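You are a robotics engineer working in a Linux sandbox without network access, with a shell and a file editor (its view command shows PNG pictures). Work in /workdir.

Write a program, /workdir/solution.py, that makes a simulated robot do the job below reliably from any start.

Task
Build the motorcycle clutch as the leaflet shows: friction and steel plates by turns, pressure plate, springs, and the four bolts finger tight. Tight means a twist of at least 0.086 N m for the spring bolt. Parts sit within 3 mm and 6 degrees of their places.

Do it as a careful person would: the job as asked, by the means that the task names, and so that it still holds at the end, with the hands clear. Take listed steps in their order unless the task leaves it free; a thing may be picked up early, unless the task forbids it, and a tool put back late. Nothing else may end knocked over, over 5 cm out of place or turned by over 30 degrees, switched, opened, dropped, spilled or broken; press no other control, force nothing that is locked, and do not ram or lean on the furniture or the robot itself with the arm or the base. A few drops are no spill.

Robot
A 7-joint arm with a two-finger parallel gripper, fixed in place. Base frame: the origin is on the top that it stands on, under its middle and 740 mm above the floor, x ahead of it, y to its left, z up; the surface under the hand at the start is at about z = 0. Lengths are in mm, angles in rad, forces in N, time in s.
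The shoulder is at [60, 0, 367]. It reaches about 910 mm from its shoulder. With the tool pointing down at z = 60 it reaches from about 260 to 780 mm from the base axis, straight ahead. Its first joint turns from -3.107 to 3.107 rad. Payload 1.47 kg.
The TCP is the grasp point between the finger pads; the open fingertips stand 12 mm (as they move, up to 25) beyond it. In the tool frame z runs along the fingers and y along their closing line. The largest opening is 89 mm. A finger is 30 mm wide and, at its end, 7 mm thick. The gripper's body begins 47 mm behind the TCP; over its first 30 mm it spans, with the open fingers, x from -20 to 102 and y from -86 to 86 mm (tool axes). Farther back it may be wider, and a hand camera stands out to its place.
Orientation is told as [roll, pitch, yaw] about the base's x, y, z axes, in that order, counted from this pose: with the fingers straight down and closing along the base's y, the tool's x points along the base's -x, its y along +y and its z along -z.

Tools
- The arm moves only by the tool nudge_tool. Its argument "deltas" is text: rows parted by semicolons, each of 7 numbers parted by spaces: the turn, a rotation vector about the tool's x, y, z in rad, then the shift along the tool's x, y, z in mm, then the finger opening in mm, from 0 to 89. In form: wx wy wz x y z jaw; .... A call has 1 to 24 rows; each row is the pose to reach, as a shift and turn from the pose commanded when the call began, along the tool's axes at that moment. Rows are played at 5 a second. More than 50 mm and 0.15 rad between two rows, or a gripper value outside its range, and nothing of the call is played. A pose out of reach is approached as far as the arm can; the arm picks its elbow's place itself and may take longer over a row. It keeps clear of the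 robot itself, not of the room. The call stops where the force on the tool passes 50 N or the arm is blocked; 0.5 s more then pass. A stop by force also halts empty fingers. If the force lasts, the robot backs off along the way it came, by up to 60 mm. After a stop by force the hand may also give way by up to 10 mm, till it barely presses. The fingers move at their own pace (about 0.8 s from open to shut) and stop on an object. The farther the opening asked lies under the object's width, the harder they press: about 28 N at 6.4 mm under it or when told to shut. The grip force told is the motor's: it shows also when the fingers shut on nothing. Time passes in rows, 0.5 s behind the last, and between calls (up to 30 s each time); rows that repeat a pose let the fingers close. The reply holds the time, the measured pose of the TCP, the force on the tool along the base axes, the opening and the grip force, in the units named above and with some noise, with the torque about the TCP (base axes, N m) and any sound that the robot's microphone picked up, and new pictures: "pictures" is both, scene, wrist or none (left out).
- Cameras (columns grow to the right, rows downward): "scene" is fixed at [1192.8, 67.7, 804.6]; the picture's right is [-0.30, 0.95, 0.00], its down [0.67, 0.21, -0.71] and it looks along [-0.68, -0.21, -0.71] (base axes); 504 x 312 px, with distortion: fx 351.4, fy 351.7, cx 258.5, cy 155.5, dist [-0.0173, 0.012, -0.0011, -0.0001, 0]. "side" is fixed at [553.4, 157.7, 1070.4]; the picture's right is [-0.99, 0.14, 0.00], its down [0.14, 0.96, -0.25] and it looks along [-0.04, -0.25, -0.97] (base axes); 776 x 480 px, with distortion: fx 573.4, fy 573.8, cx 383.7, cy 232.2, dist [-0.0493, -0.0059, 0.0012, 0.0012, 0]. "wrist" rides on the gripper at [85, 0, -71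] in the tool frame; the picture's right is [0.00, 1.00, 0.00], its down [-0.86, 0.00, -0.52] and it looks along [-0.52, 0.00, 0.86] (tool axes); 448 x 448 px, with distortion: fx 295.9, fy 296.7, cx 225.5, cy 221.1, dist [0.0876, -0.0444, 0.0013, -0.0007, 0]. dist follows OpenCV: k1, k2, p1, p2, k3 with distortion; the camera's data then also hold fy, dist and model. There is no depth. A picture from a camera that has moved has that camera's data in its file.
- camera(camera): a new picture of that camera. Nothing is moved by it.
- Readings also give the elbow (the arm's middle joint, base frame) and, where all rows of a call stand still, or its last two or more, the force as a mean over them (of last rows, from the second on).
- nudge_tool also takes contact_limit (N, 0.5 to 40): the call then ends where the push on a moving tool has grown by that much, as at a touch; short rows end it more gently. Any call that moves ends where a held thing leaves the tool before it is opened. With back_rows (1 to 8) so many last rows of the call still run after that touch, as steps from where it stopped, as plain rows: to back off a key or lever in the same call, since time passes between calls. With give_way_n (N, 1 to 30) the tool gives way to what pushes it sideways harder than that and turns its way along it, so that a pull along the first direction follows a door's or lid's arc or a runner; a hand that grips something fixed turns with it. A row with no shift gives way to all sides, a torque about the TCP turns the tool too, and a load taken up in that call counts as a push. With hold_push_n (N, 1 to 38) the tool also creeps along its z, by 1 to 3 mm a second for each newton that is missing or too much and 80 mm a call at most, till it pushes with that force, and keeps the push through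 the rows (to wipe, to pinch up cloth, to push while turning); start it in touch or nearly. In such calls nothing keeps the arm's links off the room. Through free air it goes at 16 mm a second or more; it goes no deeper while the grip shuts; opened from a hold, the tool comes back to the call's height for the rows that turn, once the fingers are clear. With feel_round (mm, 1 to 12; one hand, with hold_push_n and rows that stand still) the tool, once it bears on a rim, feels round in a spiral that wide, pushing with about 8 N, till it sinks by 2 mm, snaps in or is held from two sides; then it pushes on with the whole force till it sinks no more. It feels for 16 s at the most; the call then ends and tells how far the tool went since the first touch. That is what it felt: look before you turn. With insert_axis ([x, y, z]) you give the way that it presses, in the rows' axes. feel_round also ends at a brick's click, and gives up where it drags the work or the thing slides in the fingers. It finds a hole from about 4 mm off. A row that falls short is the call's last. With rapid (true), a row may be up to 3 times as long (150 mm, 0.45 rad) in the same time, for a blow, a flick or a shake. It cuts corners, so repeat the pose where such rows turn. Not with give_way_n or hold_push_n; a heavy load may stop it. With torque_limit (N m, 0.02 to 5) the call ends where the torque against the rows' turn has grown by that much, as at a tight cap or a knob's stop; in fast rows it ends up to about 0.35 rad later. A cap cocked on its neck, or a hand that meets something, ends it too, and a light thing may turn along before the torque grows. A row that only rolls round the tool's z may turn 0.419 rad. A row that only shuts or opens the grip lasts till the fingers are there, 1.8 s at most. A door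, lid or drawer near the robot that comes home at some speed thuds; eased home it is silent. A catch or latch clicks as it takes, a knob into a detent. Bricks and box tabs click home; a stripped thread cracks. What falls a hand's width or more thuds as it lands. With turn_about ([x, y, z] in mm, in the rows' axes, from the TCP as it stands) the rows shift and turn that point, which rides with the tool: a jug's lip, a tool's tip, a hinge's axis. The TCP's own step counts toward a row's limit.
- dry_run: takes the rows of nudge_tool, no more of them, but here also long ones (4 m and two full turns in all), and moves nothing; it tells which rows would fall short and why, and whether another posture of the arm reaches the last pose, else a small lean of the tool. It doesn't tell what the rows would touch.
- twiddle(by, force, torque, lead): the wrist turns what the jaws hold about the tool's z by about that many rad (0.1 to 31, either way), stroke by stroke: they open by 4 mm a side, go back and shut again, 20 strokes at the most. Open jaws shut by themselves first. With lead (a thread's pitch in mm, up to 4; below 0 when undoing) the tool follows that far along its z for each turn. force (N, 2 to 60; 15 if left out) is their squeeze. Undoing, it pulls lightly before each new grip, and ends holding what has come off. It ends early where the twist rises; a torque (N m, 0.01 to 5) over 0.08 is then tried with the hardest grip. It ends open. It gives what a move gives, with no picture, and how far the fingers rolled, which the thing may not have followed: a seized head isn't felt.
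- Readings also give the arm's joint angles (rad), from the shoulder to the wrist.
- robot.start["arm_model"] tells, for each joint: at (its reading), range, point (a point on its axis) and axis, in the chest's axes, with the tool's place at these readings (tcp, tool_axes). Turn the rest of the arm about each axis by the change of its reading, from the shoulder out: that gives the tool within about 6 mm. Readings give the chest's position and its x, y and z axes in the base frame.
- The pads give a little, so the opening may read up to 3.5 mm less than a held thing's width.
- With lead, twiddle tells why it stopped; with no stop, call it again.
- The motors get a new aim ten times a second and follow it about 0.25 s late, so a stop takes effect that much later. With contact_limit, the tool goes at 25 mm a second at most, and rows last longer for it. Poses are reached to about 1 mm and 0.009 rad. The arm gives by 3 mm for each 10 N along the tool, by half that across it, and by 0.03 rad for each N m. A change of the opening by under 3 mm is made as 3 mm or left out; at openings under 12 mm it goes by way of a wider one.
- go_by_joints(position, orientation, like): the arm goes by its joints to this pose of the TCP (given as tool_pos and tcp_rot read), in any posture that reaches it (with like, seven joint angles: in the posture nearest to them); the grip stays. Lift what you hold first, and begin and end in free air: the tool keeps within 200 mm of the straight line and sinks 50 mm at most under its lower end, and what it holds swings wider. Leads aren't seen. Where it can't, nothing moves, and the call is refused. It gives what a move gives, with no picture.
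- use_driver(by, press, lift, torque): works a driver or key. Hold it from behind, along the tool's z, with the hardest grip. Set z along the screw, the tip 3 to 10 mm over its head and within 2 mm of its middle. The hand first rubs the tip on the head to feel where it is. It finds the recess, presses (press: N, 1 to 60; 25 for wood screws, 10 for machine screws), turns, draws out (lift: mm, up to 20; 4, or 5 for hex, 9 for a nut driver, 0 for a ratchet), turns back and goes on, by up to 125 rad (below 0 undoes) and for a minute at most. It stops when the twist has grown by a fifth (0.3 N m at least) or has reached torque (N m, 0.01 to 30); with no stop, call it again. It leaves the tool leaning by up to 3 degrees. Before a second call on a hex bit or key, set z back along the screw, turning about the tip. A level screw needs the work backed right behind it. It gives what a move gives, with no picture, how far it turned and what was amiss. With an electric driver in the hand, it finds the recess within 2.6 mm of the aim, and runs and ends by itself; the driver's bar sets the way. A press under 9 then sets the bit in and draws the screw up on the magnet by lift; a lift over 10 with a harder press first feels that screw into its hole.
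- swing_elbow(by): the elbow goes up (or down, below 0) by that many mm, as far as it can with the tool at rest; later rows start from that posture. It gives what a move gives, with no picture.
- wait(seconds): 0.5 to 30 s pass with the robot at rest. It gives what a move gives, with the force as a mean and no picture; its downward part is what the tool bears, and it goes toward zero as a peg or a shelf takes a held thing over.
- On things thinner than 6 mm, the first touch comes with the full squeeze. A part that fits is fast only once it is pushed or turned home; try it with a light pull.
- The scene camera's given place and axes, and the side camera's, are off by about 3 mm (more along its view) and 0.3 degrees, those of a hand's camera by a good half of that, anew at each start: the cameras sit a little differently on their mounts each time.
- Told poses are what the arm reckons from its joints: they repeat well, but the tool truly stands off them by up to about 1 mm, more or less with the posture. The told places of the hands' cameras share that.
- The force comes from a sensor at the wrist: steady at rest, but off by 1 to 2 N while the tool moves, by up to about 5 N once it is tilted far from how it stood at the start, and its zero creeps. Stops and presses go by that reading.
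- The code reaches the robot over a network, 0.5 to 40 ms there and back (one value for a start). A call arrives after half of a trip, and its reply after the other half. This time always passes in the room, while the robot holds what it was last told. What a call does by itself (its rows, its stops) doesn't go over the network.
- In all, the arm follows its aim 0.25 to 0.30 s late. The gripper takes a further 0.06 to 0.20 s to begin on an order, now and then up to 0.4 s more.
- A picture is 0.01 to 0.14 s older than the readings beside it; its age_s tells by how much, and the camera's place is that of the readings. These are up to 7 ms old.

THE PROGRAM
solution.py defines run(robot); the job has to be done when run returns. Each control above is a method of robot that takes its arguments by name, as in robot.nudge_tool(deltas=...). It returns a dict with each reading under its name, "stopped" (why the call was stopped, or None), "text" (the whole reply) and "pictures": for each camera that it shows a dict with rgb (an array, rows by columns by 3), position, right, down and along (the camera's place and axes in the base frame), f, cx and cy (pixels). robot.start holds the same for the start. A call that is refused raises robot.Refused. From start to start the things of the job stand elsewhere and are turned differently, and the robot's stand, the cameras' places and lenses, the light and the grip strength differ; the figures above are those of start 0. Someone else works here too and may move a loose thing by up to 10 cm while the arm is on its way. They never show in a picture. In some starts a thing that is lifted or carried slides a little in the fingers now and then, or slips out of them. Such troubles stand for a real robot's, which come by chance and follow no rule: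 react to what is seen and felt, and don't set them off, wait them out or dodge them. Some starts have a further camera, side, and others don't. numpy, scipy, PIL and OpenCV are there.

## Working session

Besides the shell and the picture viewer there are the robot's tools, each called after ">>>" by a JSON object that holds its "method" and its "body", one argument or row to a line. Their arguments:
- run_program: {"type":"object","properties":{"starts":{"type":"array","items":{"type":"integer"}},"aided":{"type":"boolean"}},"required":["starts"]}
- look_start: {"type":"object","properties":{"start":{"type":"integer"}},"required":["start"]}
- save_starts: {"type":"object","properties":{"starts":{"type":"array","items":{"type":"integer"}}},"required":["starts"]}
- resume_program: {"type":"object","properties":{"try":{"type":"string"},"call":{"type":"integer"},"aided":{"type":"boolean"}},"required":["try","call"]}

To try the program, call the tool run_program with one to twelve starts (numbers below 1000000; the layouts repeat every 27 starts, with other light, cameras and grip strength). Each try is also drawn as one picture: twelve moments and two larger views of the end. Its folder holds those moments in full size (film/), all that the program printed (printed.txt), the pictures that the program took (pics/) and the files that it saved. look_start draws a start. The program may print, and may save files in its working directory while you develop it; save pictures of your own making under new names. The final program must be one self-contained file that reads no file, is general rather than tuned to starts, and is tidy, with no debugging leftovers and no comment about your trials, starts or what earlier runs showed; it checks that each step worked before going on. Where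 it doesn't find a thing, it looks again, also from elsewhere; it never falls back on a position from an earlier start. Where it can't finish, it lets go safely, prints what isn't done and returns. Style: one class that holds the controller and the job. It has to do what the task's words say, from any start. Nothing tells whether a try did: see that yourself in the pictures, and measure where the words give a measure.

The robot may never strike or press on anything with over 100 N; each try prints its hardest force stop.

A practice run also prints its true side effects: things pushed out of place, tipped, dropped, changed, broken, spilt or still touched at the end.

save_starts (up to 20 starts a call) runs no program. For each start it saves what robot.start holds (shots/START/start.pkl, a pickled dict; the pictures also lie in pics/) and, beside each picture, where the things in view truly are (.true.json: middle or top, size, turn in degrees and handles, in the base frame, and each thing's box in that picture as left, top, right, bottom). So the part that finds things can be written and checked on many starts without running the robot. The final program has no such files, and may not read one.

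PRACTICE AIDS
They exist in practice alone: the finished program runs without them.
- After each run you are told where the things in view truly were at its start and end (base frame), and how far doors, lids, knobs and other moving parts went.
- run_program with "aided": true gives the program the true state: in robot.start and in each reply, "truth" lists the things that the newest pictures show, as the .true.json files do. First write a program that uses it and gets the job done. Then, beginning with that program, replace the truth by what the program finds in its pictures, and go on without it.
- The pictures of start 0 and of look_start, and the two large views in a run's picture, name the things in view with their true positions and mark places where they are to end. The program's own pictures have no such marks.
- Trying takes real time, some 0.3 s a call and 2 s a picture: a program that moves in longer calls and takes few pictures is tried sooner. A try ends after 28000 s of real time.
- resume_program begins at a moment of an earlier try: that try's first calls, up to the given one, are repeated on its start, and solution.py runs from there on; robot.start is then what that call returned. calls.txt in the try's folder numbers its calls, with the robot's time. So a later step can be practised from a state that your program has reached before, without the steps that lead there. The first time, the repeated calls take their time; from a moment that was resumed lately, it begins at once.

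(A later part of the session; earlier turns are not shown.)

```bash
cd /workdir; sed -n 1,430p src/e_job.py
```

```text
# ---------------------------------------------------------------- the robot and its job

CRUISE = 135
BALKS = 2  # after so many setbacks with one grip, the part is set down and taken anew
CLEAR = 0.42  # the quality of a sighting that leaves no doubt
SHELVED = -9  # the quality given to a part that cannot be got at
STEPS = [Record(kind=of_kind, seat=frame(spot)) for of_kind, spot in
         [(RINGS[k % 2], Z * (51 + 2.3 * k)) for k in range(7)] + [(PRESSURE, Z * 75.5)]
         + [(SPRING, post + 86.5 * Z) for post in POSTS] + [(BOLT, post + POST_TOP * Z) for post in POSTS]]
THREAD, TIGHT = 6, 0.086
# For each part: its height over the posts where it would meet them, how much lower it is surely on
# them, the heights at which it may be let go, and how far over its seat it may seem when it is in it.
HEIGHTS = {'friction plate': Record(entry=1.5, release=(74, 92), doubt=3.5),
           'steel plate': Record(entry=1, release=(74, 92), doubt=3.5),
           'pressure plate': Record(entry=4, caught=2, release=(88, 98.6), doubt=3),
           'spring': Record(entry=10.5, caught=5, release=(89, 103), doubt=6),
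           'bolt': Record(entry=10.6, caught=2, release=(103.5, 104), doubt=2.5)}
HOPS = [0 * Z] + [carry(spin(Z * k * 2.4), X) * 0.62 * np.sqrt(k + 1) for k in range(1, 15)]


class Setback(Exception):
    """A step did not work out."""


def without(things, *left_out):
    return [one for one in things if not any(one is other for other in left_out)]


def same_place(part, other):
    """Whether two sightings are too near each other to be of two parts."""
    alike = (part.kind in SMALL) == (other.kind in SMALL)
    return alike and norm((part.pose - other.pose)[:2, 3]) < (12 if part.kind in SMALL else 25)


class ClutchBuilder:
    def __init__(self, robot):
        self.robot, self.arm = robot, make_arm(robot.start)
        self.mount, self.white = np.zeros(6), np.ones(3)  # the wrist camera's misplacement and colour cast
        self.stand = thing(STAND, frame())
        self.basket = self.bench = self.leaflet = self.racks = None
        self.fixed, self.loose, self.fitted, self.todo = [self.stand], [], [], list(STEPS)
        self.ready, self.opening = False, 89
        self.held = self.grip = None  # the held part in the hand's frame; the hand's pose as it took it
        self.pending = None  # the step whose part has been let go but not yet checked
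        self.trail = None  # where a search begins
        self.failed, self.phantoms = [], []  # grasps already tried; sightings that came to nothing
        self.setbacks = self.balks = 0
        self.note(robot.start)

    # ------------------------------------------------------------ moving

    def note(self, reply):
        self.hand = frame(reply['tool_pos'])
        self.hand[:3, :3] = Rotation.from_euler('xyz', reply['tcp_rot']).as_matrix() * [-1, 1, -1]
        self.angles, self.width = np.array(reply['joint angles']), reply['gripper_width']

    def call(self, control, **arguments):
        reply = getattr(self.robot, control)(**arguments)
        self.note(reply)
        if self.held and self.width < 8:
            name, self.trail, self.held = self.held.kind.name, (self.hand @ self.held.pose)[:3, 3], None
            if not self.over_basket(self.trail):
                self.pending = None
            raise Setback(f'the {name} slipped out of the fingers')
        return reply

    def nudge(self, steps, **options):
        rows = ('%.4f %.4f %.4f %.3f %.3f %.3f %.1f' % (*step[3:], *step[:3], self.opening) for step in steps)
        return self.call('nudge_tool', deltas='; '.join(rows), **options)

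    def glide(self, goal, pace=30, **options):
        """Goes straight to a pose at so many mm a row; tells why it stopped short, if it did."""
        step = offset(self.hand, goal)
        rows = min(24, int(max(norm(step[:3]) / pace, norm(step[3:]) / 0.12)) + 1)
        return self.nudge([step * (k + 1) / rows for k in range(rows)], **options)['stopped']

    def move(self, goal, pace=30, **options):
        stopped = self.glide(goal, pace, **options)
        if stopped or norm(offset(self.hand, goal)[:3]) > 5:
            raise Setback(f'a move fell short: {stopped}')

    def settle(self, goal, **options):
        """Takes up the joints' play till the fingertips are right at a pose."""
        for share in (1, 0.6, 0.5, 0.5, 0.5, 0.5):
            error = offset(self.hand @ frame(25 * Z), goal @ frame(25 * Z))
            if norm(error[:2]) < 0.45 and abs(error[2]) < 0.8 and norm(error[3:]) < 0.015:
                return
            if self.glide(moved(self.hand, share * offset(self.hand, goal)), **options):
                return

    def roll(self, angle):
        """Turns the hand about its own axis."""
        rows = int(abs(angle) / 0.4) + 1
        return self.nudge([np.r_[0, 0, 0, 0, 0, angle * (k + 1) / rows] for k in range(rows)])

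    def set_opening(self, opening):
        if opening != self.opening:
            self.opening = opening
            self.nudge([np.zeros(6)] * 4)

    def things(self):
        return self.fixed + self.fitted + self.loose

    def over_basket(self, spot, margin=0):
        return norm((spot - place_of(self.basket))[:2]) < 64 + margin

    def screens(self):
        """What may hide a loose part."""
        return [self.stand, self.basket, self.leaflet] + self.fitted if self.basket else []

    def clearance(self, pose, opening, things, held=None):
        """The hand's least distance from things and the bench, with more asked of its upper parts."""
        points = outline(opening, held)
        margins, points = np.clip(-points[:, 2] / 12, 0, 15), carry(pose, points)
        bench = np.where(margins > 0, points[:, 2] - BOARD, 30)
        return (np.minimum(gaps(points, things), bench) - margins).min()

    def arm_is_clear(self, angles):
        joints = arm_pose(self.arm, angles)[1]
        points = np.vstack([np.linspace(joints[2], joints[4], 7), joints[6]])
        grown = points[:, None] + 60 * np.vstack([np.eye(3), -np.eye(3)])
        return gaps(grown, self.fixed).min() > 0 and grown[..., 2].min() > 30

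    def posture(self, pose):
        angles = arm_angles(self.arm, pose)
        return angles if angles is not None and self.arm_is_clear(angles) else None

    def way_up(self, pose, opening, things, held=None):
        """A pose above everything on the bench with a free straight way from this one, or None.

        What could roll off the bench is lifted away from its edge.
        """
        rise = CRUISE - carry(pose, outline(opening, held))[:, 2].min()
        if rise <= 0:
            return pose
        outward = (pose[:3, 3] - self.arm.points[0]) * [1, 1, 0]
        outward /= norm(outward)
        back = -pose[:3, 2] / max(-pose[2, 2], 0.6)
        ways = [Z, back * [1, 1, 0] + Z, Z + 0.8 * outward, Z - 0.6 * outward]
        if held and held.kind in SMALL and carry(inv(self.bench.pose), pose[:3, 3])[1] > 190:
            ways.insert(0, Z - 0.8 * self.bench.pose[:3, 1])
        enough = min(0.5, self.clearance(pose, opening, things, held) - 0.5)
        for way in ways:
            steps = [frame(way * rise * share) @ pose for share in (0.1, 0.25, 0.45, 0.7, 1)]
            if (all(self.clearance(step, opening, things, held) > enough for step in steps)
                    and self.posture(steps[-1]) is not None):
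                return steps[-1]
        return None

    def inner_ways(self, end):
        """A way to a posture that keeps the held part from swinging out towards the bench's edge, if needed."""
        if not self.held:
            return []
        front = self.bench.pose[:3, 1]
        poses = [arm_pose(self.arm, angles)[0] for angles in np.linspace(self.angles, end, 3)]
        first, middle, last = ((pose @ self.held.pose)[:3, 3] @ front for pose in poses)
        bulge = middle - (first + last) / 2
        stop = self.posture(frame(-front * bulge) @ poses[1]) if bulge > 15 else None
        return [] if stop is None else [Record(cost=-5, stops=[stop, end])]

    def overhead_ways(self, goal, end):
        """Ways to a posture that pass high over both of their ends, as to get across the leaflet."""
        ways = ([self.posture(frame(Z * lift) @ pose) for pose in (self.hand, goal)] for lift in (120, 240))
        return [Record(cost=18, stops=[*stops, end]) for stops in ways if all(stop is not None for stop in stops)]

    def swing(self, goal):
        """Goes by the joints between two poses in free air; a refused way is followed by a high one."""
        end, things, points = self.posture(goal), self.things(), outline(self.width, self.held)
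        if end is None:
            raise Setback('a pose is out of reach')

        def room(angles):
            pose = arm_pose(self.arm, angles)[0]
            return min(self.clearance(pose, self.width, things, self.held), carry(pose, points)[:, 2].min() - 75)

        def surcharge(way, _):
            legs = zip([self.angles] + way.stops, way.stops)
            path = [step for a, b in legs for step in np.linspace(a, b, 15)[1:]]
            least, ends = min(map(room, path)), min(15, room(self.angles), room(end))
            if least < min(ends - 2, 5) or not all(map(self.arm_is_clear, path[2:])):
                return np.inf
            return 2 * max(0, ends - least)

        for choice in (slice(None), slice(-1, None)):
            ways = self.inner_ways(end) + self.overhead_ways(goal, end) + joint_ways(self.angles, end)
            way = cheapest(ways[choice], surcharge)
            if way and all(self.take_posture(angles) for angles in way.stops):
                return
        raise Setback('there is no free way')

    def take_posture(self, angles, splits=2):
        """Goes to a posture, in shorter legs if need be; tells whether the arm found a way."""
        pose = arm_pose(self.arm, angles)[0]
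        turn = Rotation.from_matrix(pose[:3, :3] * [-1, 1, -1]).as_euler('xyz')
        try:
            stopped = self.call('go_by_joints', position=pose[:3, 3].tolist(), orientation=turn.tolist(),
                                like=angles.tolist())['stopped']
        except self.robot.Refused:
            stops = ((self.angles + angles) / 2, angles)
            return splits > 0 and all(self.take_posture(stop, splits - 1) for stop in stops)
        if stopped:
            raise Setback(f'a move fell short: {stopped}')
        return True

    def rise(self):
        """Takes the hand up into free air."""
        pose = self.way_up(self.hand, self.width, self.things(), self.held)
        if pose is not self.hand:
            self.move(frame(Z * 100) @ self.hand if pose is None else pose)

    def travel(self, goal):
        """Goes up, over and down to a pose."""
        above = self.way_up(goal, self.width, self.things(), self.held)
        if above is None:
            raise Setback('there is no free way')
        self.rise()
        self.swing(above)
        if above is not goal:
            self.move(goal)

    def awkwardness(self, pose):
        """How far the hand is turned from its easiest way, with its camera on the far side."""
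        azimuth = heading(pose[:3, 3] - self.arm.points[0])
        return abs((heading(pose[:3, 1]) - azimuth + 3 * pi / 2) % (2 * pi) - pi)

    # ------------------------------------------------------------ looking

    def look(self):
        reply = self.nudge([np.zeros(6)], pictures='wrist')
        return make_view(reply['pictures']['wrist'], self.hand, self.width, self.mount, self.white)

    def look_at(self, target, range_, slant, unlike=(), yaws=np.arange(12) * pi / 6, face=Z):
        """Takes a picture of a spot: slanted by about that much, unlike earlier views, and not edge on to a face."""
        things, options = self.things(), []
        for yaw, lean in product(yaws, (-0.15, 0.1, 0.3, 0.55, 0.7, 0.85, 1.0)):
            pose = view_pose(target, range_, yaw, lean)
            gaze = pose[:3, :3] @ GAZE
            cost = 10 * abs(abs(lean - 0.55) - slant) + norm(offset(self.hand, pose)[3:]) + 2 * abs(lean)
            cost += sum(30 * max(0, 0.75 - norm(gaze + towards(view, target))) for view in unlike)
            options.append(Record(pose=pose, cost=cost + 80 * max(0, 0.6 - abs(gaze @ face))))

        def surcharge(option, _):
            eye = Record(pose=option.pose @ frame(CAMERA))
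            blind = hidden(eye, target + 14 * np.array([X, -X, Y, -Y]), self.screens()).mean()
            angles = self.posture(option.pose) if self.clearance(option.pose, 89, things) > 4 else None
            if angles is None or self.way_up(option.pose, 89, things) is None:
                return np.inf
            return 25 * blind + arm_strain(angles)

        option = cheapest(options, surcharge)
        if option is None:
            raise Setback('there is no place to look from')
        self.rise()
        self.set_opening(89)
        self.travel(option.pose)
        return self.look()

    def locate_basket(self):
        """Finds the basket from high above, and with it the boards and racks that surround it."""
        self.glide(frame(Z * max(0, 400 - self.hand[2, 3])) @ self.hand)
        self.call('swing_elbow', by=300)
        for range_, azimuth in product((560, 480), (0, -0.5, 0.5)):
            basket = find_basket(self.look_at(carry(spin(Z * azimuth), X * 520), range_, 0, yaws=[azimuth + pi]))
            if basket and basket.quality > 0.3:
                view = self.look_at(place_of(basket), 520, 0)
                basket = find_basket(view)
                if basket and basket.quality > 0.35:
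                    break
        else:
            raise Setback('the basket is not to be seen')
        hub = np.median(sample(view.rgb, project(view, carry(basket.pose, arc(16, 70, 24)[:, :3]))), 0)
        self.white = self.white * hub / hub[1]
        view = self.look()
        self.basket, self.bench = basket, thing(GROUND, find_front(view, basket))
        self.leaflet = thing(LEAFLET, self.bench.pose @ frame(-120 * Y))
        self.fixed += [basket, self.leaflet, thing(WALL, self.bench.pose)]
        return view

    def locate_leaflet(self):
        """Finds the leaflet, which till then is taken to stand close behind the boards."""
        across = heading(self.bench.pose[:3, 1])
        for out in (-170, -130, -210):
            view = self.look_at(carry(self.bench.pose, out * Y), 520, 0, yaws=[across, across + pi])
            pose = find_leaflet(view, self.bench)
            if pose is not None:
                self.leaflet.pose = pose
                return

    def feel_height(self, azimuth):
        """Touches a post with the shut fingers, which ties what is seen to the fingertips."""
        self.set_opening(0)
        top = carry(self.basket.pose, POSTS[0] + POST_TOP * Z)
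        pose = grasp_pose(top, carry(spin(Z * azimuth), -Y), Z, 0 * Z, 0, -8, 0)
        self.travel(pose)
        if not self.glide(frame(-14 * Z) @ pose, 1, contact_limit=1.5):
            raise Setback('the basket is not to be felt')
        self.basket.pose[2, 3] = self.hand[2, 3] - fingertip(0) - POST_TOP
        self.move(frame(35 * Z) @ pose)
        self.set_opening(89)

    def calibrate_camera(self, first):
        views, spot = [first], place_of(self.basket) + 60 * Z
        azimuth = heading(spot - self.arm.points[0])
        self.feel_height(azimuth)
        for turn, lean, range_ in ((0, 0.5, 260), (0, 0.05, 180), (1.4, 0.1, 195), (2.6, 0, 210),
                                   (-1.4, 0.1, 195), (-2.6, 0, 210)):
            pose = view_pose(spot, range_, azimuth + pi + turn, lean)
            if self.posture(pose) is not None and self.clearance(pose, 89, self.fixed) > 4:
                self.travel(pose)
                views.append(self.look())
        basket, self.mount = calibrate(self.basket, views)
        if basket.quality < 0.58:
            raise Setback('the views of the basket do not agree')
        self.bench.pose = basket.pose @ spin(Z * offset(self.basket.pose, self.bench.pose)[5])
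        self.basket.pose = basket.pose
        self.racks = thing(RACKS, self.bench.pose)
        self.fixed.append(self.racks)

    def survey(self):
        """Takes a first look at the plates on the boards and the small parts about their rack."""
        for spot in carry(self.bench.pose, [(-260, 60, 18), (260, 60, 18)]):
            views = [self.look_at(spot, 400, 0)]
            self.take_stock(find_plates(views, PLATES, spot[2], self.screens()), views, 0.27)
        for spot in carry(self.bench.pose, [(-110, 180, 14), (110, 180, 14)]):
            views = [self.look_at(spot, 300, 0)]
            self.take_stock(find_small(views, SMALL, spot, 260, self.screens()), views, 0.17)

    def take_stock(self, parts, views, least):
        """Adds those of some sighted parts that are really there to the loose ones; gives them."""
        fresh = []
        for part in sorted(parts, key=lambda part: -part.quality):
            if (part.quality > least and not any(same_place(part, other) for other in fresh)
                    and self.can_rest(part, views) and is_borne_out(part, views, self.screens())):
                fresh.append(part)
        self.loose = [known for known in self.loose if not any(same_place(known, part) for part in fresh)] + fresh
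        return fresh

    def can_rest(self, part, views):
        """Whether a part can be where it seems: within reach, on something, and not sunk into it."""
        spot, points = place_of(part), carry(part.pose, part.kind.edges[:, :3])
        along, out, _ = carry(inv(self.bench.pose), spot)
        solid, doubt = [self.bench, *self.screens()], 4 if len(views) > 1 else 9
        rests = solid + [self.racks] + [other for other in self.loose if not same_place(part, other)]
        if abs(along) > 560 or not -260 < out < 290 or distance(spot + 75 * Z, self.stand) < 0:
            return False
        if part.kind is PRESSURE:
            underside = np.vstack([arc(radius, -3, 16)[:, :3] for radius in (10, 22, 34, 46)])
            points = np.vstack([points, carry(part.pose, underside)])
        if part.kind in PLATES:
            doubt += 12 * max(0, part.quality - 0.33)
            sunk = np.mean(gaps(points, without(solid, self.leaflet)) < -3.5)
            return gaps(points, rests).min() < doubt and sunk < 0.1 and distance(spot, self.leaflet) > 10
        if part.kind is BOLT and distance(carry(part.pose, 6 * Z), self.racks) < 0:
            return False
        return gaps(np.array([spot - 6 * Z, spot - 12 * Z]), rests).min() < doubt and gaps(spot[None], solid)[0] > 3.5

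    def lacks(self, of_kind):
        at_hand = sum(part.kind is of_kind and part.quality > SHELVED for part in self.loose)
        return at_hand < sum(step.kind is of_kind for step in self.todo)

    def search_for(self, of_kind, least):
        """Looks for a part that is unaccounted for: where it was last, and then ever farther from there."""
        spots = list(carry(self.bench.pose, [0 * Z, *product((-330, -120, 120, 330), (-60, 60, 190), [0])]))
        others, views = self.screens(), []
        for spot in sorted(spots + [self.trail] * 2, key=lambda spot: norm((spot - self.trail)[:2])):
            heights = [85, 14] if self.over_basket(spot) else [14, 85][:1 + self.over_basket(spot, 90)]
            spot, views = np.r_[spot[:2], heights[0]], views[-1:]
            try:
                for _ in range(2):
                    views = views[-1:] + [self.look_at(spot, 270 if of_kind in SMALL else 350, 0.35, views)]
            except Setback as trouble:
                print(f'A spot is left out of the search: {trouble}.')
                continue
            if of_kind in SMALL:
                finders = [partial(find_small, views, [of_kind], np.r_[spot[:2], z], 190, others) for z in heights]
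            else:
                finders = [partial(find_plates, views, PLATES, 14, others)]
                finders += [partial(find_askew, views, of_kind, max(z, 35), others) for z in heights]
            for finder in finders:
                parts = [part for part in finder() if part.kind is of_kind and not any(
                    same_place(part, other) for other in self.loose + self.phantoms * int(part.quality < CLEAR))]
                self.take_stock(parts, views, least)
                if not self.lacks(of_kind):
                    return

    def inspect(self, part, least):
        """Looks closely at a known part, and at small ones round it; None if it is not there."""
        spot, small, others = place_of(part), part.kind in SMALL, self.screens()
        part.quality = SHELVED
        look = partial(self.look_at, spot, 190 if small else 260, face=Z if small else part.pose[:3, 2])
        views = [look(0.45 if small else 0.2)]
        if small or tilt(part.pose) > 0.06 or spot[2] > 25:
            views.append(look(0.45, views))
        if small:
            parts = find_small(views, SMALL, spot, 60, others)
            parts.append(refine(search(part, views, [3, 3, 3, 0.1, 0.1, 0.1], others), views, LYING, others))
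        else:
            parts = [refine(search(part, views, [8, 8, 6, 0.1, 0.1, spun], others), views, LYING, others)
                     for spun in (0.15, pi / part.kind.order)]
            if len(views) > 1 and best_of(parts).quality < CLEAR:
                parts += find_askew(views, part.kind, spot[2], others)
        self.loose, self.trail = without(self.loose, part), spot
        found = [other for other in self.take_stock(parts, views, least)
                 if other.kind is part.kind and norm(place_of(other) - spot) < 25]
        if not found:
            self.phantoms.append(part)
        return best_of(found)

    def urgency(self, part):
        """Parts that are clearly seen, lie askew or lie on others come first; outlying ones come last."""
        x, y, z = place_of(part) - place_of(self.basket)
        return part.quality + tilt(part.pose) / 4 + max(0, z - 22) / 20 - max(0, np.hypot(x, y) - 260) / 200

    def find(self, of_kind):
        """The next loose part of a kind, freshly seen; faint sightings count only when clear ones fail."""
        for least in (0.31, 0.25) if of_kind in SMALL else (0.36, 0.3):
            for _ in range(6):
                if self.lacks(of_kind):
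                    self.search_for(of_kind, 0.87 * least)
                known = [part for part in self.loose if part.kind is of_kind]
                if not known:
                    break
                part = self.inspect(max(known, key=self.urgency), least)
                if part:
                    return part
            self.phantoms = []
        self.setbacks += 3
        raise Setback(f'no {of_kind.name} is to be seen')
```

```bash
cd /workdir; sed -n 431,840p src/e_job.py
```

```text
    # ------------------------------------------------------------ planning

    def open_steps(self, of_kind):
        """The steps that a part may serve; the posts that a slanted hand gets at most easily come last."""
        if of_kind in PLATES:
            return self.todo[:1]
        easy = self.bench.pose[:3, 1] + 0.3 * place_of(self.basket) / norm(place_of(self.basket))
        return sorted((step for step in self.todo if step.kind is of_kind),
                      key=lambda step: (self.basket.pose @ step.seat)[:3, 3] @ easy)

    def plan_release(self, held, width, budget=np.inf, least_room=0.8):
        """The step that a held part is to serve, and where the hand lets it go: as low as there is room."""
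        of_kind, things, steps = held.kind, self.fixed + self.fitted, self.open_steps(held.kind)
        turns = of_kind.order if of_kind in PLATES else 24
        rises = np.arange(*HEIGHTS[of_kind.name].release, 1.5) - steps[0].seat[2, 3]
        above = POST_TOP + HEIGHTS[of_kind.name].entry - steps[0].seat[2, 3]
        flips = (0, pi) if of_kind is SPRING else (pi * (of_kind in RINGS and held.pose[2, 2] > 0),)
        options = []
        for (rank, step), k, flip in product(enumerate(steps), range(turns), flips):
            seat = step.seat @ spin(Z * 2 * pi * k / turns) @ spin(X * flip)
            pose = self.basket.pose @ seat @ inv(held.pose)
            cost = 1.5 * self.awkwardness(pose) + 12 * max(0, tilt(pose) - 0.8) + 6 * rank
            if pose[2, 2] < -0.22 and cost < budget:
                options.append(Record(cost=cost, step=step, seat=seat, pose=pose, above=above))

        def surcharge(option, _):
            for rise in rises:
                pose = frame(Z * rise) @ option.pose
                room = min(self.clearance(pose, opening, things) for opening in (width, width + 7))
                if room > least_room:
                    break
            else:
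                return np.inf
            angles, option.rise = self.posture(pose), rise
            over = option.over = frame(Z * (above + 22)) @ option.pose
            if (angles is None or self.clearance(over, width, things) < 0.5
                    or self.way_up(over, width, things, held) is None):
                return np.inf
            return arm_strain(angles) + (rise - rises[0]) / 3 + max(0, 2.5 - room) * (4 if of_kind is BOLT else 1)

        return cheapest(options, surcharge)

    def plan_grasp(self, part, for_seat, least_room=0.5):
        """The best way to take a part, either so that it can be seated or only to move it."""
        things, options = without(self.things(), part), grasps(part)
        if for_seat and part.kind is BOLT:
            options = [option for option in options if option.pose[:3, 2] @ part.pose[:3, 2] < -0.28]
        for option in options:
            repeats = sum(norm(offset(pose, option.pose) / np.repeat([30, 0.5], 3)) < 1 for pose in self.failed)
            option.cost += self.awkwardness(option.pose) + 8 * repeats

        def surcharge(option, budget):
            backs = np.arange(0, option.depth - option.least + 0.1, 0.5)
            tips = np.vstack([outline(opening) for opening in (option.opening, option.width)])
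            tips = tips[tips[:, 2] > 12] - backs[:, None, None] * Z
            free = gaps(carry(option.pose, tips), [self.bench]).min(1)
            if free[-1] < 0:
                return np.inf
            back = backs[np.argmax(free >= 0)]
            pose = option.pose = option.pose @ frame(-Z * back)
            option.touch, option.depth = free[0] < 1, option.depth - back
            angles = self.posture(pose)
            if angles is None:
                return np.inf
            room = min(self.clearance(pose @ frame(-Z * out), option.opening, things) for out in (0, 12, 30, 60))
            cost = back + 1.5 * max(0, 4 - room)
            if room < least_room or cost > budget:
                return np.inf
            held, before = thing(part.kind, inv(pose) @ part.pose), pose @ frame(-Z * 60)
            if (self.posture(before) is None or self.way_up(before, option.opening, things) is None
                    or self.way_up(frame(Z * 16) @ pose, option.width, things, held) is None):
                return np.inf
            cost += arm_strain(angles)
            if not for_seat:
                return cost
            release = self.plan_release(held, option.width, 2 * (budget - cost))
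            return cost + release.total / 2 if release else np.inf

        return cheapest(options, surcharge)

    # ------------------------------------------------------------ handling

    def pick(self, part, plan):
        """Closes in on a part by sight, grips it and lifts it."""
        self.failed.append(plan.pose)
        hold, others = inv(plan.pose) @ part.pose, self.screens()
        self.rise()
        self.set_opening(plan.opening)
        self.travel(plan.pose @ frame(-Z * 60))
        for back in (25, 8):
            view = self.look()
            seen = track(part, view, [3, 3, 3, 0, 0, 0], others)
            if seen.quality < 0.15 and sightings(part, [view], others):
                raise Setback(f'the {part.kind.name} has moved')
            part.pose = seen.pose
            goal = frame((part.pose - plan.pose @ hold)[:3, 3]) @ plan.pose
            self.move(goal @ frame(-Z * back), 15, contact_limit=6)
        self.settle(goal @ frame(-Z * 8))
        self.glide(goal @ frame(Z * 2 * plan.touch), 1.5, contact_limit=2)
        held, self.grip = thing(part.kind, inv(self.hand) @ part.pose), self.hand
        held.pose[1, 3] = hold[1, 3]
        self.set_opening(0)
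        if abs(self.width - plan.width) > 3:
            raise Setback(f'the fingers missed the {part.kind.name}')
        crooked = self.width > plan.width + 1.5
        self.held, self.loose, self.balks = held, without(self.loose, part), BALKS * crooked
        self.move(frame(Z * 16) @ self.hand, 8)

    def measure_held(self, view, play=4):
        """Finds the part in the fingers, where it may have slid."""
        part = thing(self.held.kind, view.hand @ self.held.pose)
        seen = track(part, view, [play] * 3 + [0.1 * (part.kind in PLATES)] * 3)
        if part.kind is BOLT:
            seen.pose = as_slid(part.pose, seen.pose, towards(view, place_of(part)))
        self.held = thing(seen.kind, inv(view.hand) @ seen.pose)
        self.held.quality = seen.quality
        return seen

    def sight_basket(self, view, *others):
        """The basket's pose as it seems from the arm's present posture; a level view tells no depth."""
        pose = refine(self.basket, [view], [1.5, 1.5, 1, 0.001, 0.001, 0.005], self.fitted + list(others)).pose
        return at_range_of(self.basket.pose, pose, view.pose[:3, 2]) if view.pose[2, 2] > -0.5 else pose

    def aim(self, seat, play=4):
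        """Sights the held part and the basket in one picture; gives the hand's pose with the part seated."""
        view = self.look()
        part = self.measure_held(view, play)
        return self.sight_basket(view, part) @ seat @ inv(self.held.pose)

    def release(self):
        self.held = None
        self.set_opening(self.width + 7)
        self.move(self.hand @ frame(-Z * 12), 6)
        self.move(frame(Z * 20) @ self.hand, 10)

    def place(self):
        """Brings the held part over its seat, lowers it as far as the fingers can go and lets it go."""
        of_kind = self.held.kind
        self.measure_held(self.look())
        planner = partial(self.plan_release, self.held, self.width)
        plan = self.balks < BALKS and (planner() or of_kind in SMALL and planner(least_room=-0.7))
        if not plan:
            self.set_down()
            raise Setback(f'the {of_kind.name} has to be taken anew')
        self.pending = Record(step=plan.step, tight=False)
        self.travel(plan.over)
        self.move(frame(Z * (plan.above + 5)) @ self.aim(plan.seat), 10, contact_limit=5)
        goal = self.aim(plan.seat, 1 if of_kind is BOLT else 4)
        if of_kind in RINGS:
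            self.move(frame(Z * (plan.rise + 5)) @ goal, 5, contact_limit=4)
            if not self.glide(frame(Z * plan.rise) @ goal, 2, contact_limit=3):
                self.settle(frame(Z * plan.rise) @ goal, contact_limit=3)
        else:
            self.feel_in(goal, plan.above, plan.rise - 2 * (of_kind is BOLT))
        self.release()

    def feel_in(self, goal, above, rise):
        """Lowers the held part onto the posts; where it meets a rim, tries again a little to the side."""
        clear = above + 2
        for hop in HOPS:
            pose = frame(hop) @ goal
            self.settle(frame(Z * clear) @ pose)
            stopped = self.glide(frame(Z * rise) @ pose, 1.5, contact_limit=2.5)
            height = (self.hand - goal)[2, 3]
            if not stopped or height < above - HEIGHTS[self.held.kind.name].caught:
                return
            clear = max(above + 2, height + 3)
            self.move(frame(Z * (clear - height + 0.5)) @ self.hand)
        raise Setback(f'the {self.held.kind.name} does not go in')

    def set_down(self):
        """Lays the held part on a free place of the boards: a plate flat, a bolt so that it can be seated next."""
        of_kind, things, self.pending = self.held.kind, self.things(), None
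        rows, level = ((140, -20), 16) if of_kind in PLATES else ((60,), BOARD)
        axis, options = (self.grip @ self.held.pose)[:3, 2], []
        righting = np.cross(axis * np.sign(axis[2]), Z) / np.sinc(tilt(self.grip @ self.held.pose) / pi)
        grip = spin(righting * (of_kind in PLATES)) @ self.grip
        pitches = both_ways(0.7, 1.3) if of_kind is BOLT and axis[2] < -0.6 else [0]
        for along, out, k, pitch in product((-340, -260, -185, 185, 260, 340), rows, range(12), pitches):
            pose = spin(Z * k * pi / 6) @ grip @ spin(Y * pitch)
            part = pose @ self.held.pose
            lowest = carry(pose, outline(self.width, self.held))[:, 2].min()
            pose = frame([*(carry(self.bench.pose, [along, out, 0]) - part[:3, 3])[:2], level + 5 - lowest]) @ pose
            cost = self.awkwardness(pose) + abs(norm(pose[:2, 3]) - 500) / 40 + 30 * abs(pitch)
            if pose[2, 2] < -0.5:
                options.append(Record(pose=pose, cost=cost + 100 * (of_kind is BOLT and part[2, 2] < -0.6)))

        def surcharge(option, _):
            angles, laid = self.posture(option.pose), option.pose @ self.held.pose
            if (angles is None or self.clearance(option.pose, self.width, things, self.held) < 1
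                    or self.way_up(option.pose, self.width, things, self.held) is None):
                return np.inf
            crowding = sum(max(0, 130 - norm(place_of(part) - laid[:3, 3])) for part in self.loose)
            cost = arm_strain(angles) + crowding / 4
            if of_kind is not BOLT:
                return cost
            lying = frame([*laid[:2, 3], BOARD + 9.3]) @ leaning(BOLT_LEAN, heading(laid[:3, 2]))
            retake = self.plan_grasp(thing(BOLT, lying), True, least_room=3)
            return cost + (retake.total if retake else 40)

        option = cheapest(options, surcharge)
        if option is None:
            raise Setback(f'there is no place for the {of_kind.name}')
        self.travel(option.pose)
        self.lay()

    def lay(self, depth=22):
        """Lowers the held part till it touches, and lets it go."""
        self.glide(frame(-Z * depth) @ self.hand, 1.5, contact_limit=2)
        self.loose.append(thing(self.held.kind, self.hand @ self.held.pose))
        self.release()

    def draw_in(self):
        """Shifts an outlying ring, which only a slanted pinch could reach, to where it can be taken squarely."""
        along = (inv(self.bench.pose) @ self.hand @ self.held.pose)[0, 3]
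        way = -self.bench.pose[:3, 0] * np.sign(along)
        for span in (155, 125, 95) if abs(along) > 280 else ():
            poses = [frame(way * step) @ self.hand for step in np.linspace(0, span, 8)]
            if (min(self.clearance(pose, self.width, self.things(), self.held) for pose in poses) > 1
                    and self.clearance(frame(-Z * 16) @ poses[-1], self.width + 7, self.loose, self.held) > 5):
                self.move(poses[-1], 15, contact_limit=5)
                self.lay()
                return

    def coax(self, ring):
        """Turns a ring that hangs on the hub or the basket's rim with a fingertip, so that it drops in."""
        askew = (heading((inv(self.basket.pose) @ ring.pose)[:3, 0]) + pi / 8) % (pi / 4) - pi / 8
        mend = frame([*place_of(self.basket)[:2], 0], -Z * askew) @ frame(-place_of(ring) * [1, 1, 0])
        options = []
        for k, side in product(range(8), (1, -1)):
            way = ring.pose[:3, :3] @ carry(spin(Z * k * pi / 4), X)
            point, closing = place_of(ring) + way * (44 if ring.kind is STEEL else 50), way * [side, side, 0]
            pose = grasp_pose(point, closing / norm(closing), Z, 0 * Z, 0, -8, 0)
            options.append(Record(pose=pose, cost=self.awkwardness(pose) - point[2]))

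        def surcharge(option, _):
            room = min(self.clearance(pose, 0, self.fixed) for pose in (option.pose, mend @ option.pose))
            return np.inf if room < 1 or self.posture(option.pose) is None else 0

        option = cheapest(options, surcharge)
        if option is None:
            raise Setback(f'there is no way to reach the {ring.kind.name}')
        self.rise()
        self.set_opening(0)
        self.travel(option.pose)
        self.loose, self.pending = without(self.loose, ring), Record(step=self.todo[0], tight=False)
        if self.glide(frame(-Z * 14) @ option.pose, 1, contact_limit=3):
            self.nudge([np.zeros(6)] * 3, hold_push_n=6)
            self.glide(mend @ self.hand, 2, hold_push_n=6)
        self.move(frame(Z * 40) @ self.hand, 10)

    def run_down(self, bolt):
        """Turns a bolt that stands in a post down to its seat; gives the hand's pose on its head."""
        way = carry(spin(Z * heading(place_of(bolt) - self.arm.points[0])), -Y)
        pose = grasp_pose(place_of(bolt) + 11 * Z, way, Z, 0 * Z, 0, 7.5, 14)
        self.rise()
        self.set_opening(24)
        self.travel(frame(Z * 25) @ pose)
        pose = self.sight_basket(self.look(), bolt) @ inv(self.basket.pose) @ pose
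        lowest = self.basket.pose[2, 3] + POST_TOP + 3.5 + fingertip(14)
        for _ in range(6):
            self.glide(pose @ spin(Z * offset(pose, self.hand)[5]), 3, contact_limit=3)
            reply = self.call('twiddle', by=13, force=15, torque=0.12, lead=1.0)
            self.opening = self.width
            pose[2, 3] = max(lowest, pose[2, 3] - reply['fingers rolled'] / (2 * pi))
            if self.width < 5:
                raise Setback('the fingers lost the bolt')
            if reply['stopped']:
                return pose
        raise Setback('the bolt does not take its thread')

    def tighten(self, bolt):
        """Runs a bolt down, then turns it on in small steps till the wrist feels a firm twist."""
        pose = self.run_down(bolt)
        self.set_opening(24)
        self.roll(-2 - self.angles[6])
        self.settle(pose @ spin(Z * offset(pose, self.hand)[5]), contact_limit=3)
        rest = self.nudge([np.zeros(6)] * 2)['torque'][2]
        self.set_opening(0)
        twists = [0]
        for reserve in np.linspace(1.7, 1.15, 27):
            twists.append(self.roll(0.18)['torque'][2] - rest)
            if np.mean(twists[-2:]) > reserve * TIGHT:
                self.release()
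                return
        self.release()
        raise Setback('the bolt does not get tight')

    # ------------------------------------------------------------ the job

    def sight_fitted(self, step):
        """Where a part that was let go over its seat has come to rest; None if it is not there."""
        seat, others, views = self.basket.pose @ step.seat, self.screens(), []
        play = 0.6 if step.kind in SMALL else 1.5
        slack = np.array([play, play, 4, 0.06, 0.06, pi / step.kind.order * (step.kind is not SPRING)])
        for _ in range(3):
            view = self.look_at(seat[:3, 3], 170 if step.kind in SMALL else 210, 0.5, views)
            view.pose = self.basket.pose @ inv(self.sight_basket(view)) @ view.pose
            views.append(view)
            guesses = [search(thing(step.kind, frame(Z * rise) @ seat), views, slack, others, 200)
                       for rise in range(0, 29, 7)]
            part = refine(best_of(guesses), views, slack / 2, others)
            if step.kind in PLATES:
                flat = slack * [0.8, 0.8, 0.3, 0, 0, 1]
                flat = refine(search(thing(step.kind, seat), views, flat, others), views, flat / 2, others)
                part = flat if flat.quality > part.quality - 0.05 else part
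                rivals = find_askew(views, step.kind, 75, others) if part.quality < CLEAR else []
                part = best_of([part] + [rival for rival in rivals if rival.quality > max(CLEAR, part.quality + 0.1)])
            sure = len(views) > 1 or self.is_seated(part, step, THREAD * (step.kind is BOLT))
            if sure and part.quality > 0.25 and is_borne_out(part, views, others):
                return part
        return None

    def is_seated(self, part, step, play=0):
        x, y, z = (part.pose - self.basket.pose @ step.seat)[:3, 3]
        level = tilt(part.pose) < (0.2 if part.kind in SMALL else 0.06)
        return level and np.hypot(x, y) < 2.5 and -3 < z < HEIGHTS[part.kind.name].doubt + play

    def prepare(self):
        self.fixed, self.basket, self.mount = [self.stand], None, np.zeros(6)
        first = self.locate_basket()
        self.locate_leaflet()
        self.calibrate_camera(first)
        self.ready = True
        self.start_afresh()
        self.survey()

    def fetch(self):
        """Takes up the next part."""
        step = self.todo[0]
        part = self.find(step.kind)
        if part.kind in PLATES and self.is_seated(part, step):
            self.loose, self.pending = without(self.loose, part), Record(step=step, tight=False)
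            return
        plan = self.plan_grasp(part, True) or self.plan_grasp(part, False)
        if not plan and part.kind in RINGS and self.over_basket(place_of(part), -45):
            self.coax(part)
            return
        plan = plan or self.plan_grasp(part, False, least_room=-2)
        if not plan:
            in_the_way = part.kind in PLATES and self.over_basket(place_of(part), 10)
            part.quality, self.setbacks = part.quality if in_the_way else SHELVED, self.setbacks + 2
            raise Setback(f'there is no way to take the {part.kind.name}')
        self.pick(part, plan)
        if part.kind in RINGS and abs(self.held.pose[1, 2]) > 0.1:
            self.draw_in()

    def finish(self):
        """Makes sure that the part last let go is in its seat, and tightens it if it is a bolt."""
        step = self.pending.step
        part, seat = self.sight_fitted(step), self.basket.pose @ step.seat
        if step.kind is BOLT and not self.pending.tight and part and self.is_seated(part, step, THREAD):
            self.tighten(thing(BOLT, frame(Z * (part.pose - seat)[2, 3]) @ seat))
            self.pending.tight = True
            return
        self.pending = None
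        if not (part and self.is_seated(part, step)):
            self.loose, self.trail = self.loose + [part] * bool(part), seat[:3, 3]
            raise Setback(f'the {step.kind.name} is not in its seat')
        self.fitted.append(thing(step.kind, seat))
        self.todo = without(self.todo, step)
        self.start_afresh()

    def start_afresh(self):
        """Forgets the troubles with the last part."""
        self.failed, self.phantoms, self.setbacks, self.trail = [], [], 0, carry(self.bench.pose, 170 * Y)

    def advance(self):
        if not self.held and self.opening == 0:
            self.set_opening(self.width + 7)
        if not self.ready:
            self.prepare()
        elif self.held:
            self.place()
        elif self.pending:
            self.finish()
        else:
            self.fetch()

    def attempt(self, action):
        try:
            action()
        except (Setback, self.robot.Refused) as trouble:
            print(f'Setback: {trouble}.')
            self.setbacks, self.balks = self.setbacks + 1, self.balks + 1

    def withdraw(self):
        """Lays down what the hand holds, if need be right below it, and takes the hand clear."""
        if self.held:
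            self.attempt(self.set_down)
        if self.held:
            self.attempt(partial(self.lay, self.hand[2, 3]))
        if self.opening == 0:
            self.attempt(self.release)
        self.attempt(self.rise)

    def build(self):
        while self.todo and self.setbacks < 12:
            self.attempt(self.advance)
        self.withdraw()
        if self.todo:
            print('Not fitted:', ', '.join(step.kind.name for step in self.todo))
        else:
            print('The clutch is built.')


def run(robot):
    ClutchBuilder(robot).build()
```

```bash
cd /workdir; cat dev/t78.py; echo ----; cat dev/t73.py; echo ----; cat dev/drops.py | head -80; ls runs | tail -12; cat dev/lg
```

```text
exec(open('/workdir/dev/rep.py').read())
from collections import Counter
run='053_start157'; s=load_state(f'runs/{run}/state146.pkl'); s.robot=Rb(); p=[t for t in s.loose if tilt(t.pose)>.3 and t.kind is STEEL][0]; print(F(inv(s.bench.pose)@p.pose),F(inv(s.bench.pose)@s.leaflet.pose))
V=[load_view(f'runs/{run}/v{n:03d}.pkl') for n in (43,44,45,46)]; sheet([draw(v,[p],300,1.3,s.screens()) for v in V],4)
things=without(s.things(),p); C=Counter(); rows=[]
for o in grasps(p):
    cl=lambda T: min(s.clearance(o.pose@frame(-Z*out),o.opening,T) for out in (0,12,30,60))
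    if s.clearance(o.pose,o.opening,[s.basket])<-2: C['basket']+=1; continue
    b,l=cl([s.basket]),cl([s.leaflet]); ik=s.posture(o.pose) is not None
    held=thing(p.kind,inv(o.pose)@p.pose); before=o.pose@frame(-Z*60)
    r=(b>.5,l>.5,ik)
    if l>-2 and b>-2 and ik: r+=(s.posture(before) is not None,s.way_up(before,o.opening,things) is not None,s.way_up(frame(Z*16)@o.pose,o.width,things,held) is not None)
    C[tuple(map(int,r))]+=1; rows.append((round(-l),round(b,1),round(o.cost),F(inv(s.bench.pose)@o.pose),r))
print(C)
for r in sorted(rows)[:12]: print(r[:4],tuple(map(int,r[4])))
----
import sys; A=sys.argv[1:]
exec(open('/workdir/dev/rep.py').read())
BEN=[frame([510,117,0]),frame([479,-172,0],-Z*pi/4),frame([444,-207,0],-Z*pi/4),frame([444,-136,0],-Z*pi/4)]
def world(i):
    s=ClutchBuilder(Rb()); B=BEN[i%4]; s.basket,s.bench=thing(BASKET,B),thing(GROUND,B); s.leaflet=thing(LEAFLET,B@frame(-150*Y)); s.racks=thing(RACKS,B)
    s.fixed=[s.stand,s.basket,s.leaflet,thing(WALL,B),s.racks]; s.ready=True; s.start_afresh(); return s,B
if len(A)>1:
  D=pickle.load(open(f'/workdir/dev/drops{A[0]}.pkl','rb')); only=eval(A[2]) if len(A)>2 else range(len(D))
  for i in only:
    n,T=D[i]; s,B=world(i); p=thing(KINDS[n],B@T); s.loose=[p]; s.todo=[st for st in STEPS if st.kind is p.kind][:1]; t=time.time()
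    o=s.plan_grasp(p,False); how='ok'
    if not o:
        how='coax' if p.kind in RINGS and norm(T[:2,3])<19 else 'tight' if s.plan_grasp(p,False,-2) else 'NONE'
    print(i,n[:3],F(T),'r=%.0f'%norm(T[:2,3]),how,o and '%.0f w%d'%(o.total,o.width) or '','%.0fs'%(time.time()-t),flush=True)
----
import sys; A=sys.argv[1:]
exec(open('/workdir/dev/rep.py').read())
from scipy.optimize import linprog
def body(k):
    if k is PRESSURE: return np.vstack([arc(r,-9.1,int(r*1.3)+4)[:,:3] for r in (56,51,46,41,36,31,26,21,16,11,6)]+[arc(56,-2,70)[:,:3],arc(9.8,14,12)[:,:3]])
    h=1.5 if k is FRICTION else 1; i=44.4 if k is FRICTION else 42.5
    p=np.vstack([arc(r,0,90)[:,:3] for r in (i,(i+56.3)/2,56.3)]+[k.edges[(norm(k.edges[:,:2],axis=1)>57)|(norm(k.edges[:,:2],axis=1)<42),:3]*[1,1,0]])
    return p
def drop(k,g):
    W=[thing(BASKET,frame()),thing(GROUND,frame()),thing(RACKS,frame())]; P=body(k); h=0 if k is PRESSURE else 1.2
    r=g.uniform(4,100); a=g.uniform(0,2*pi)
    T=frame([r*np.cos(a),r*np.sin(a),130],np.r_[g.normal(0,.15,2),0])@spin(Z*g.uniform(0,6.3)); mu=g.uniform(.02,.3)
    L=45.
    for it in range(400):
        pts=carry(T,P); d=gaps(pts,W)-h
        if d.min()>6: T=frame(-Z*(d.min()-3))@T; continue
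        m=d<3; q=pts[m]; c=T[:3,3]
        if m.sum()==0: T=frame(-Z*1.5)@T; continue
        n=np.array([gaps(q+.05*e,W)-gaps(q-.05*e,W) for e in np.eye(3)]).T/.1
        J=np.c_[n,np.cross(q-c,n)/L]
        # step = u - v, with a cost for sideways sliding
        cz=np.array([0,0,1,0,0,0.]); w=np.array([mu,mu,0,.003,.003,mu/2])
        res=linprog(np.r_[cz+w,-cz+w],A_ub=-np.c_[J,-J],b_ub=np.maximum(d[m],-.3),bounds=(0,1.0),method='highs')
        if res.x is None: T=frame(Z*.5)@T; continue
        s=res.x[:6]-res.x[6:]
        if abs(s).max()<.03: break
        R=spin(s[3:]/L); T=frame(c+s[:3])@R@frame(-c)@T
    return T
if A:
    g=np.random.default_rng(int(A[0])); out=[]
    for i in range(int(A[1])):
        k=[STEEL,FRICTION,STEEL,FRICTION,PRESSURE][i%5]; T=drop(k,g); out.append((k.name,T))
    pickle.dump(out,open(f'/workdir/dev/drops{A[0]}.pkl','wb'))
    for n,T in out[:25]: print(n[:3],F(T),'r=%.0f'%norm(T[:2,3]))
046_start178
046_start179
046_start180
046_start181
046_start182
047_start178
048_start178
049_start178
050_start155
051_start178
052_start155
053_start157
#!/bin/sh
# print log of run N (prefix), cut
cat /workdir/runs/$1*/log.txt | grep -v '^  File\|^    [a-z~^]' | cut -c1-${2:-230}
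```

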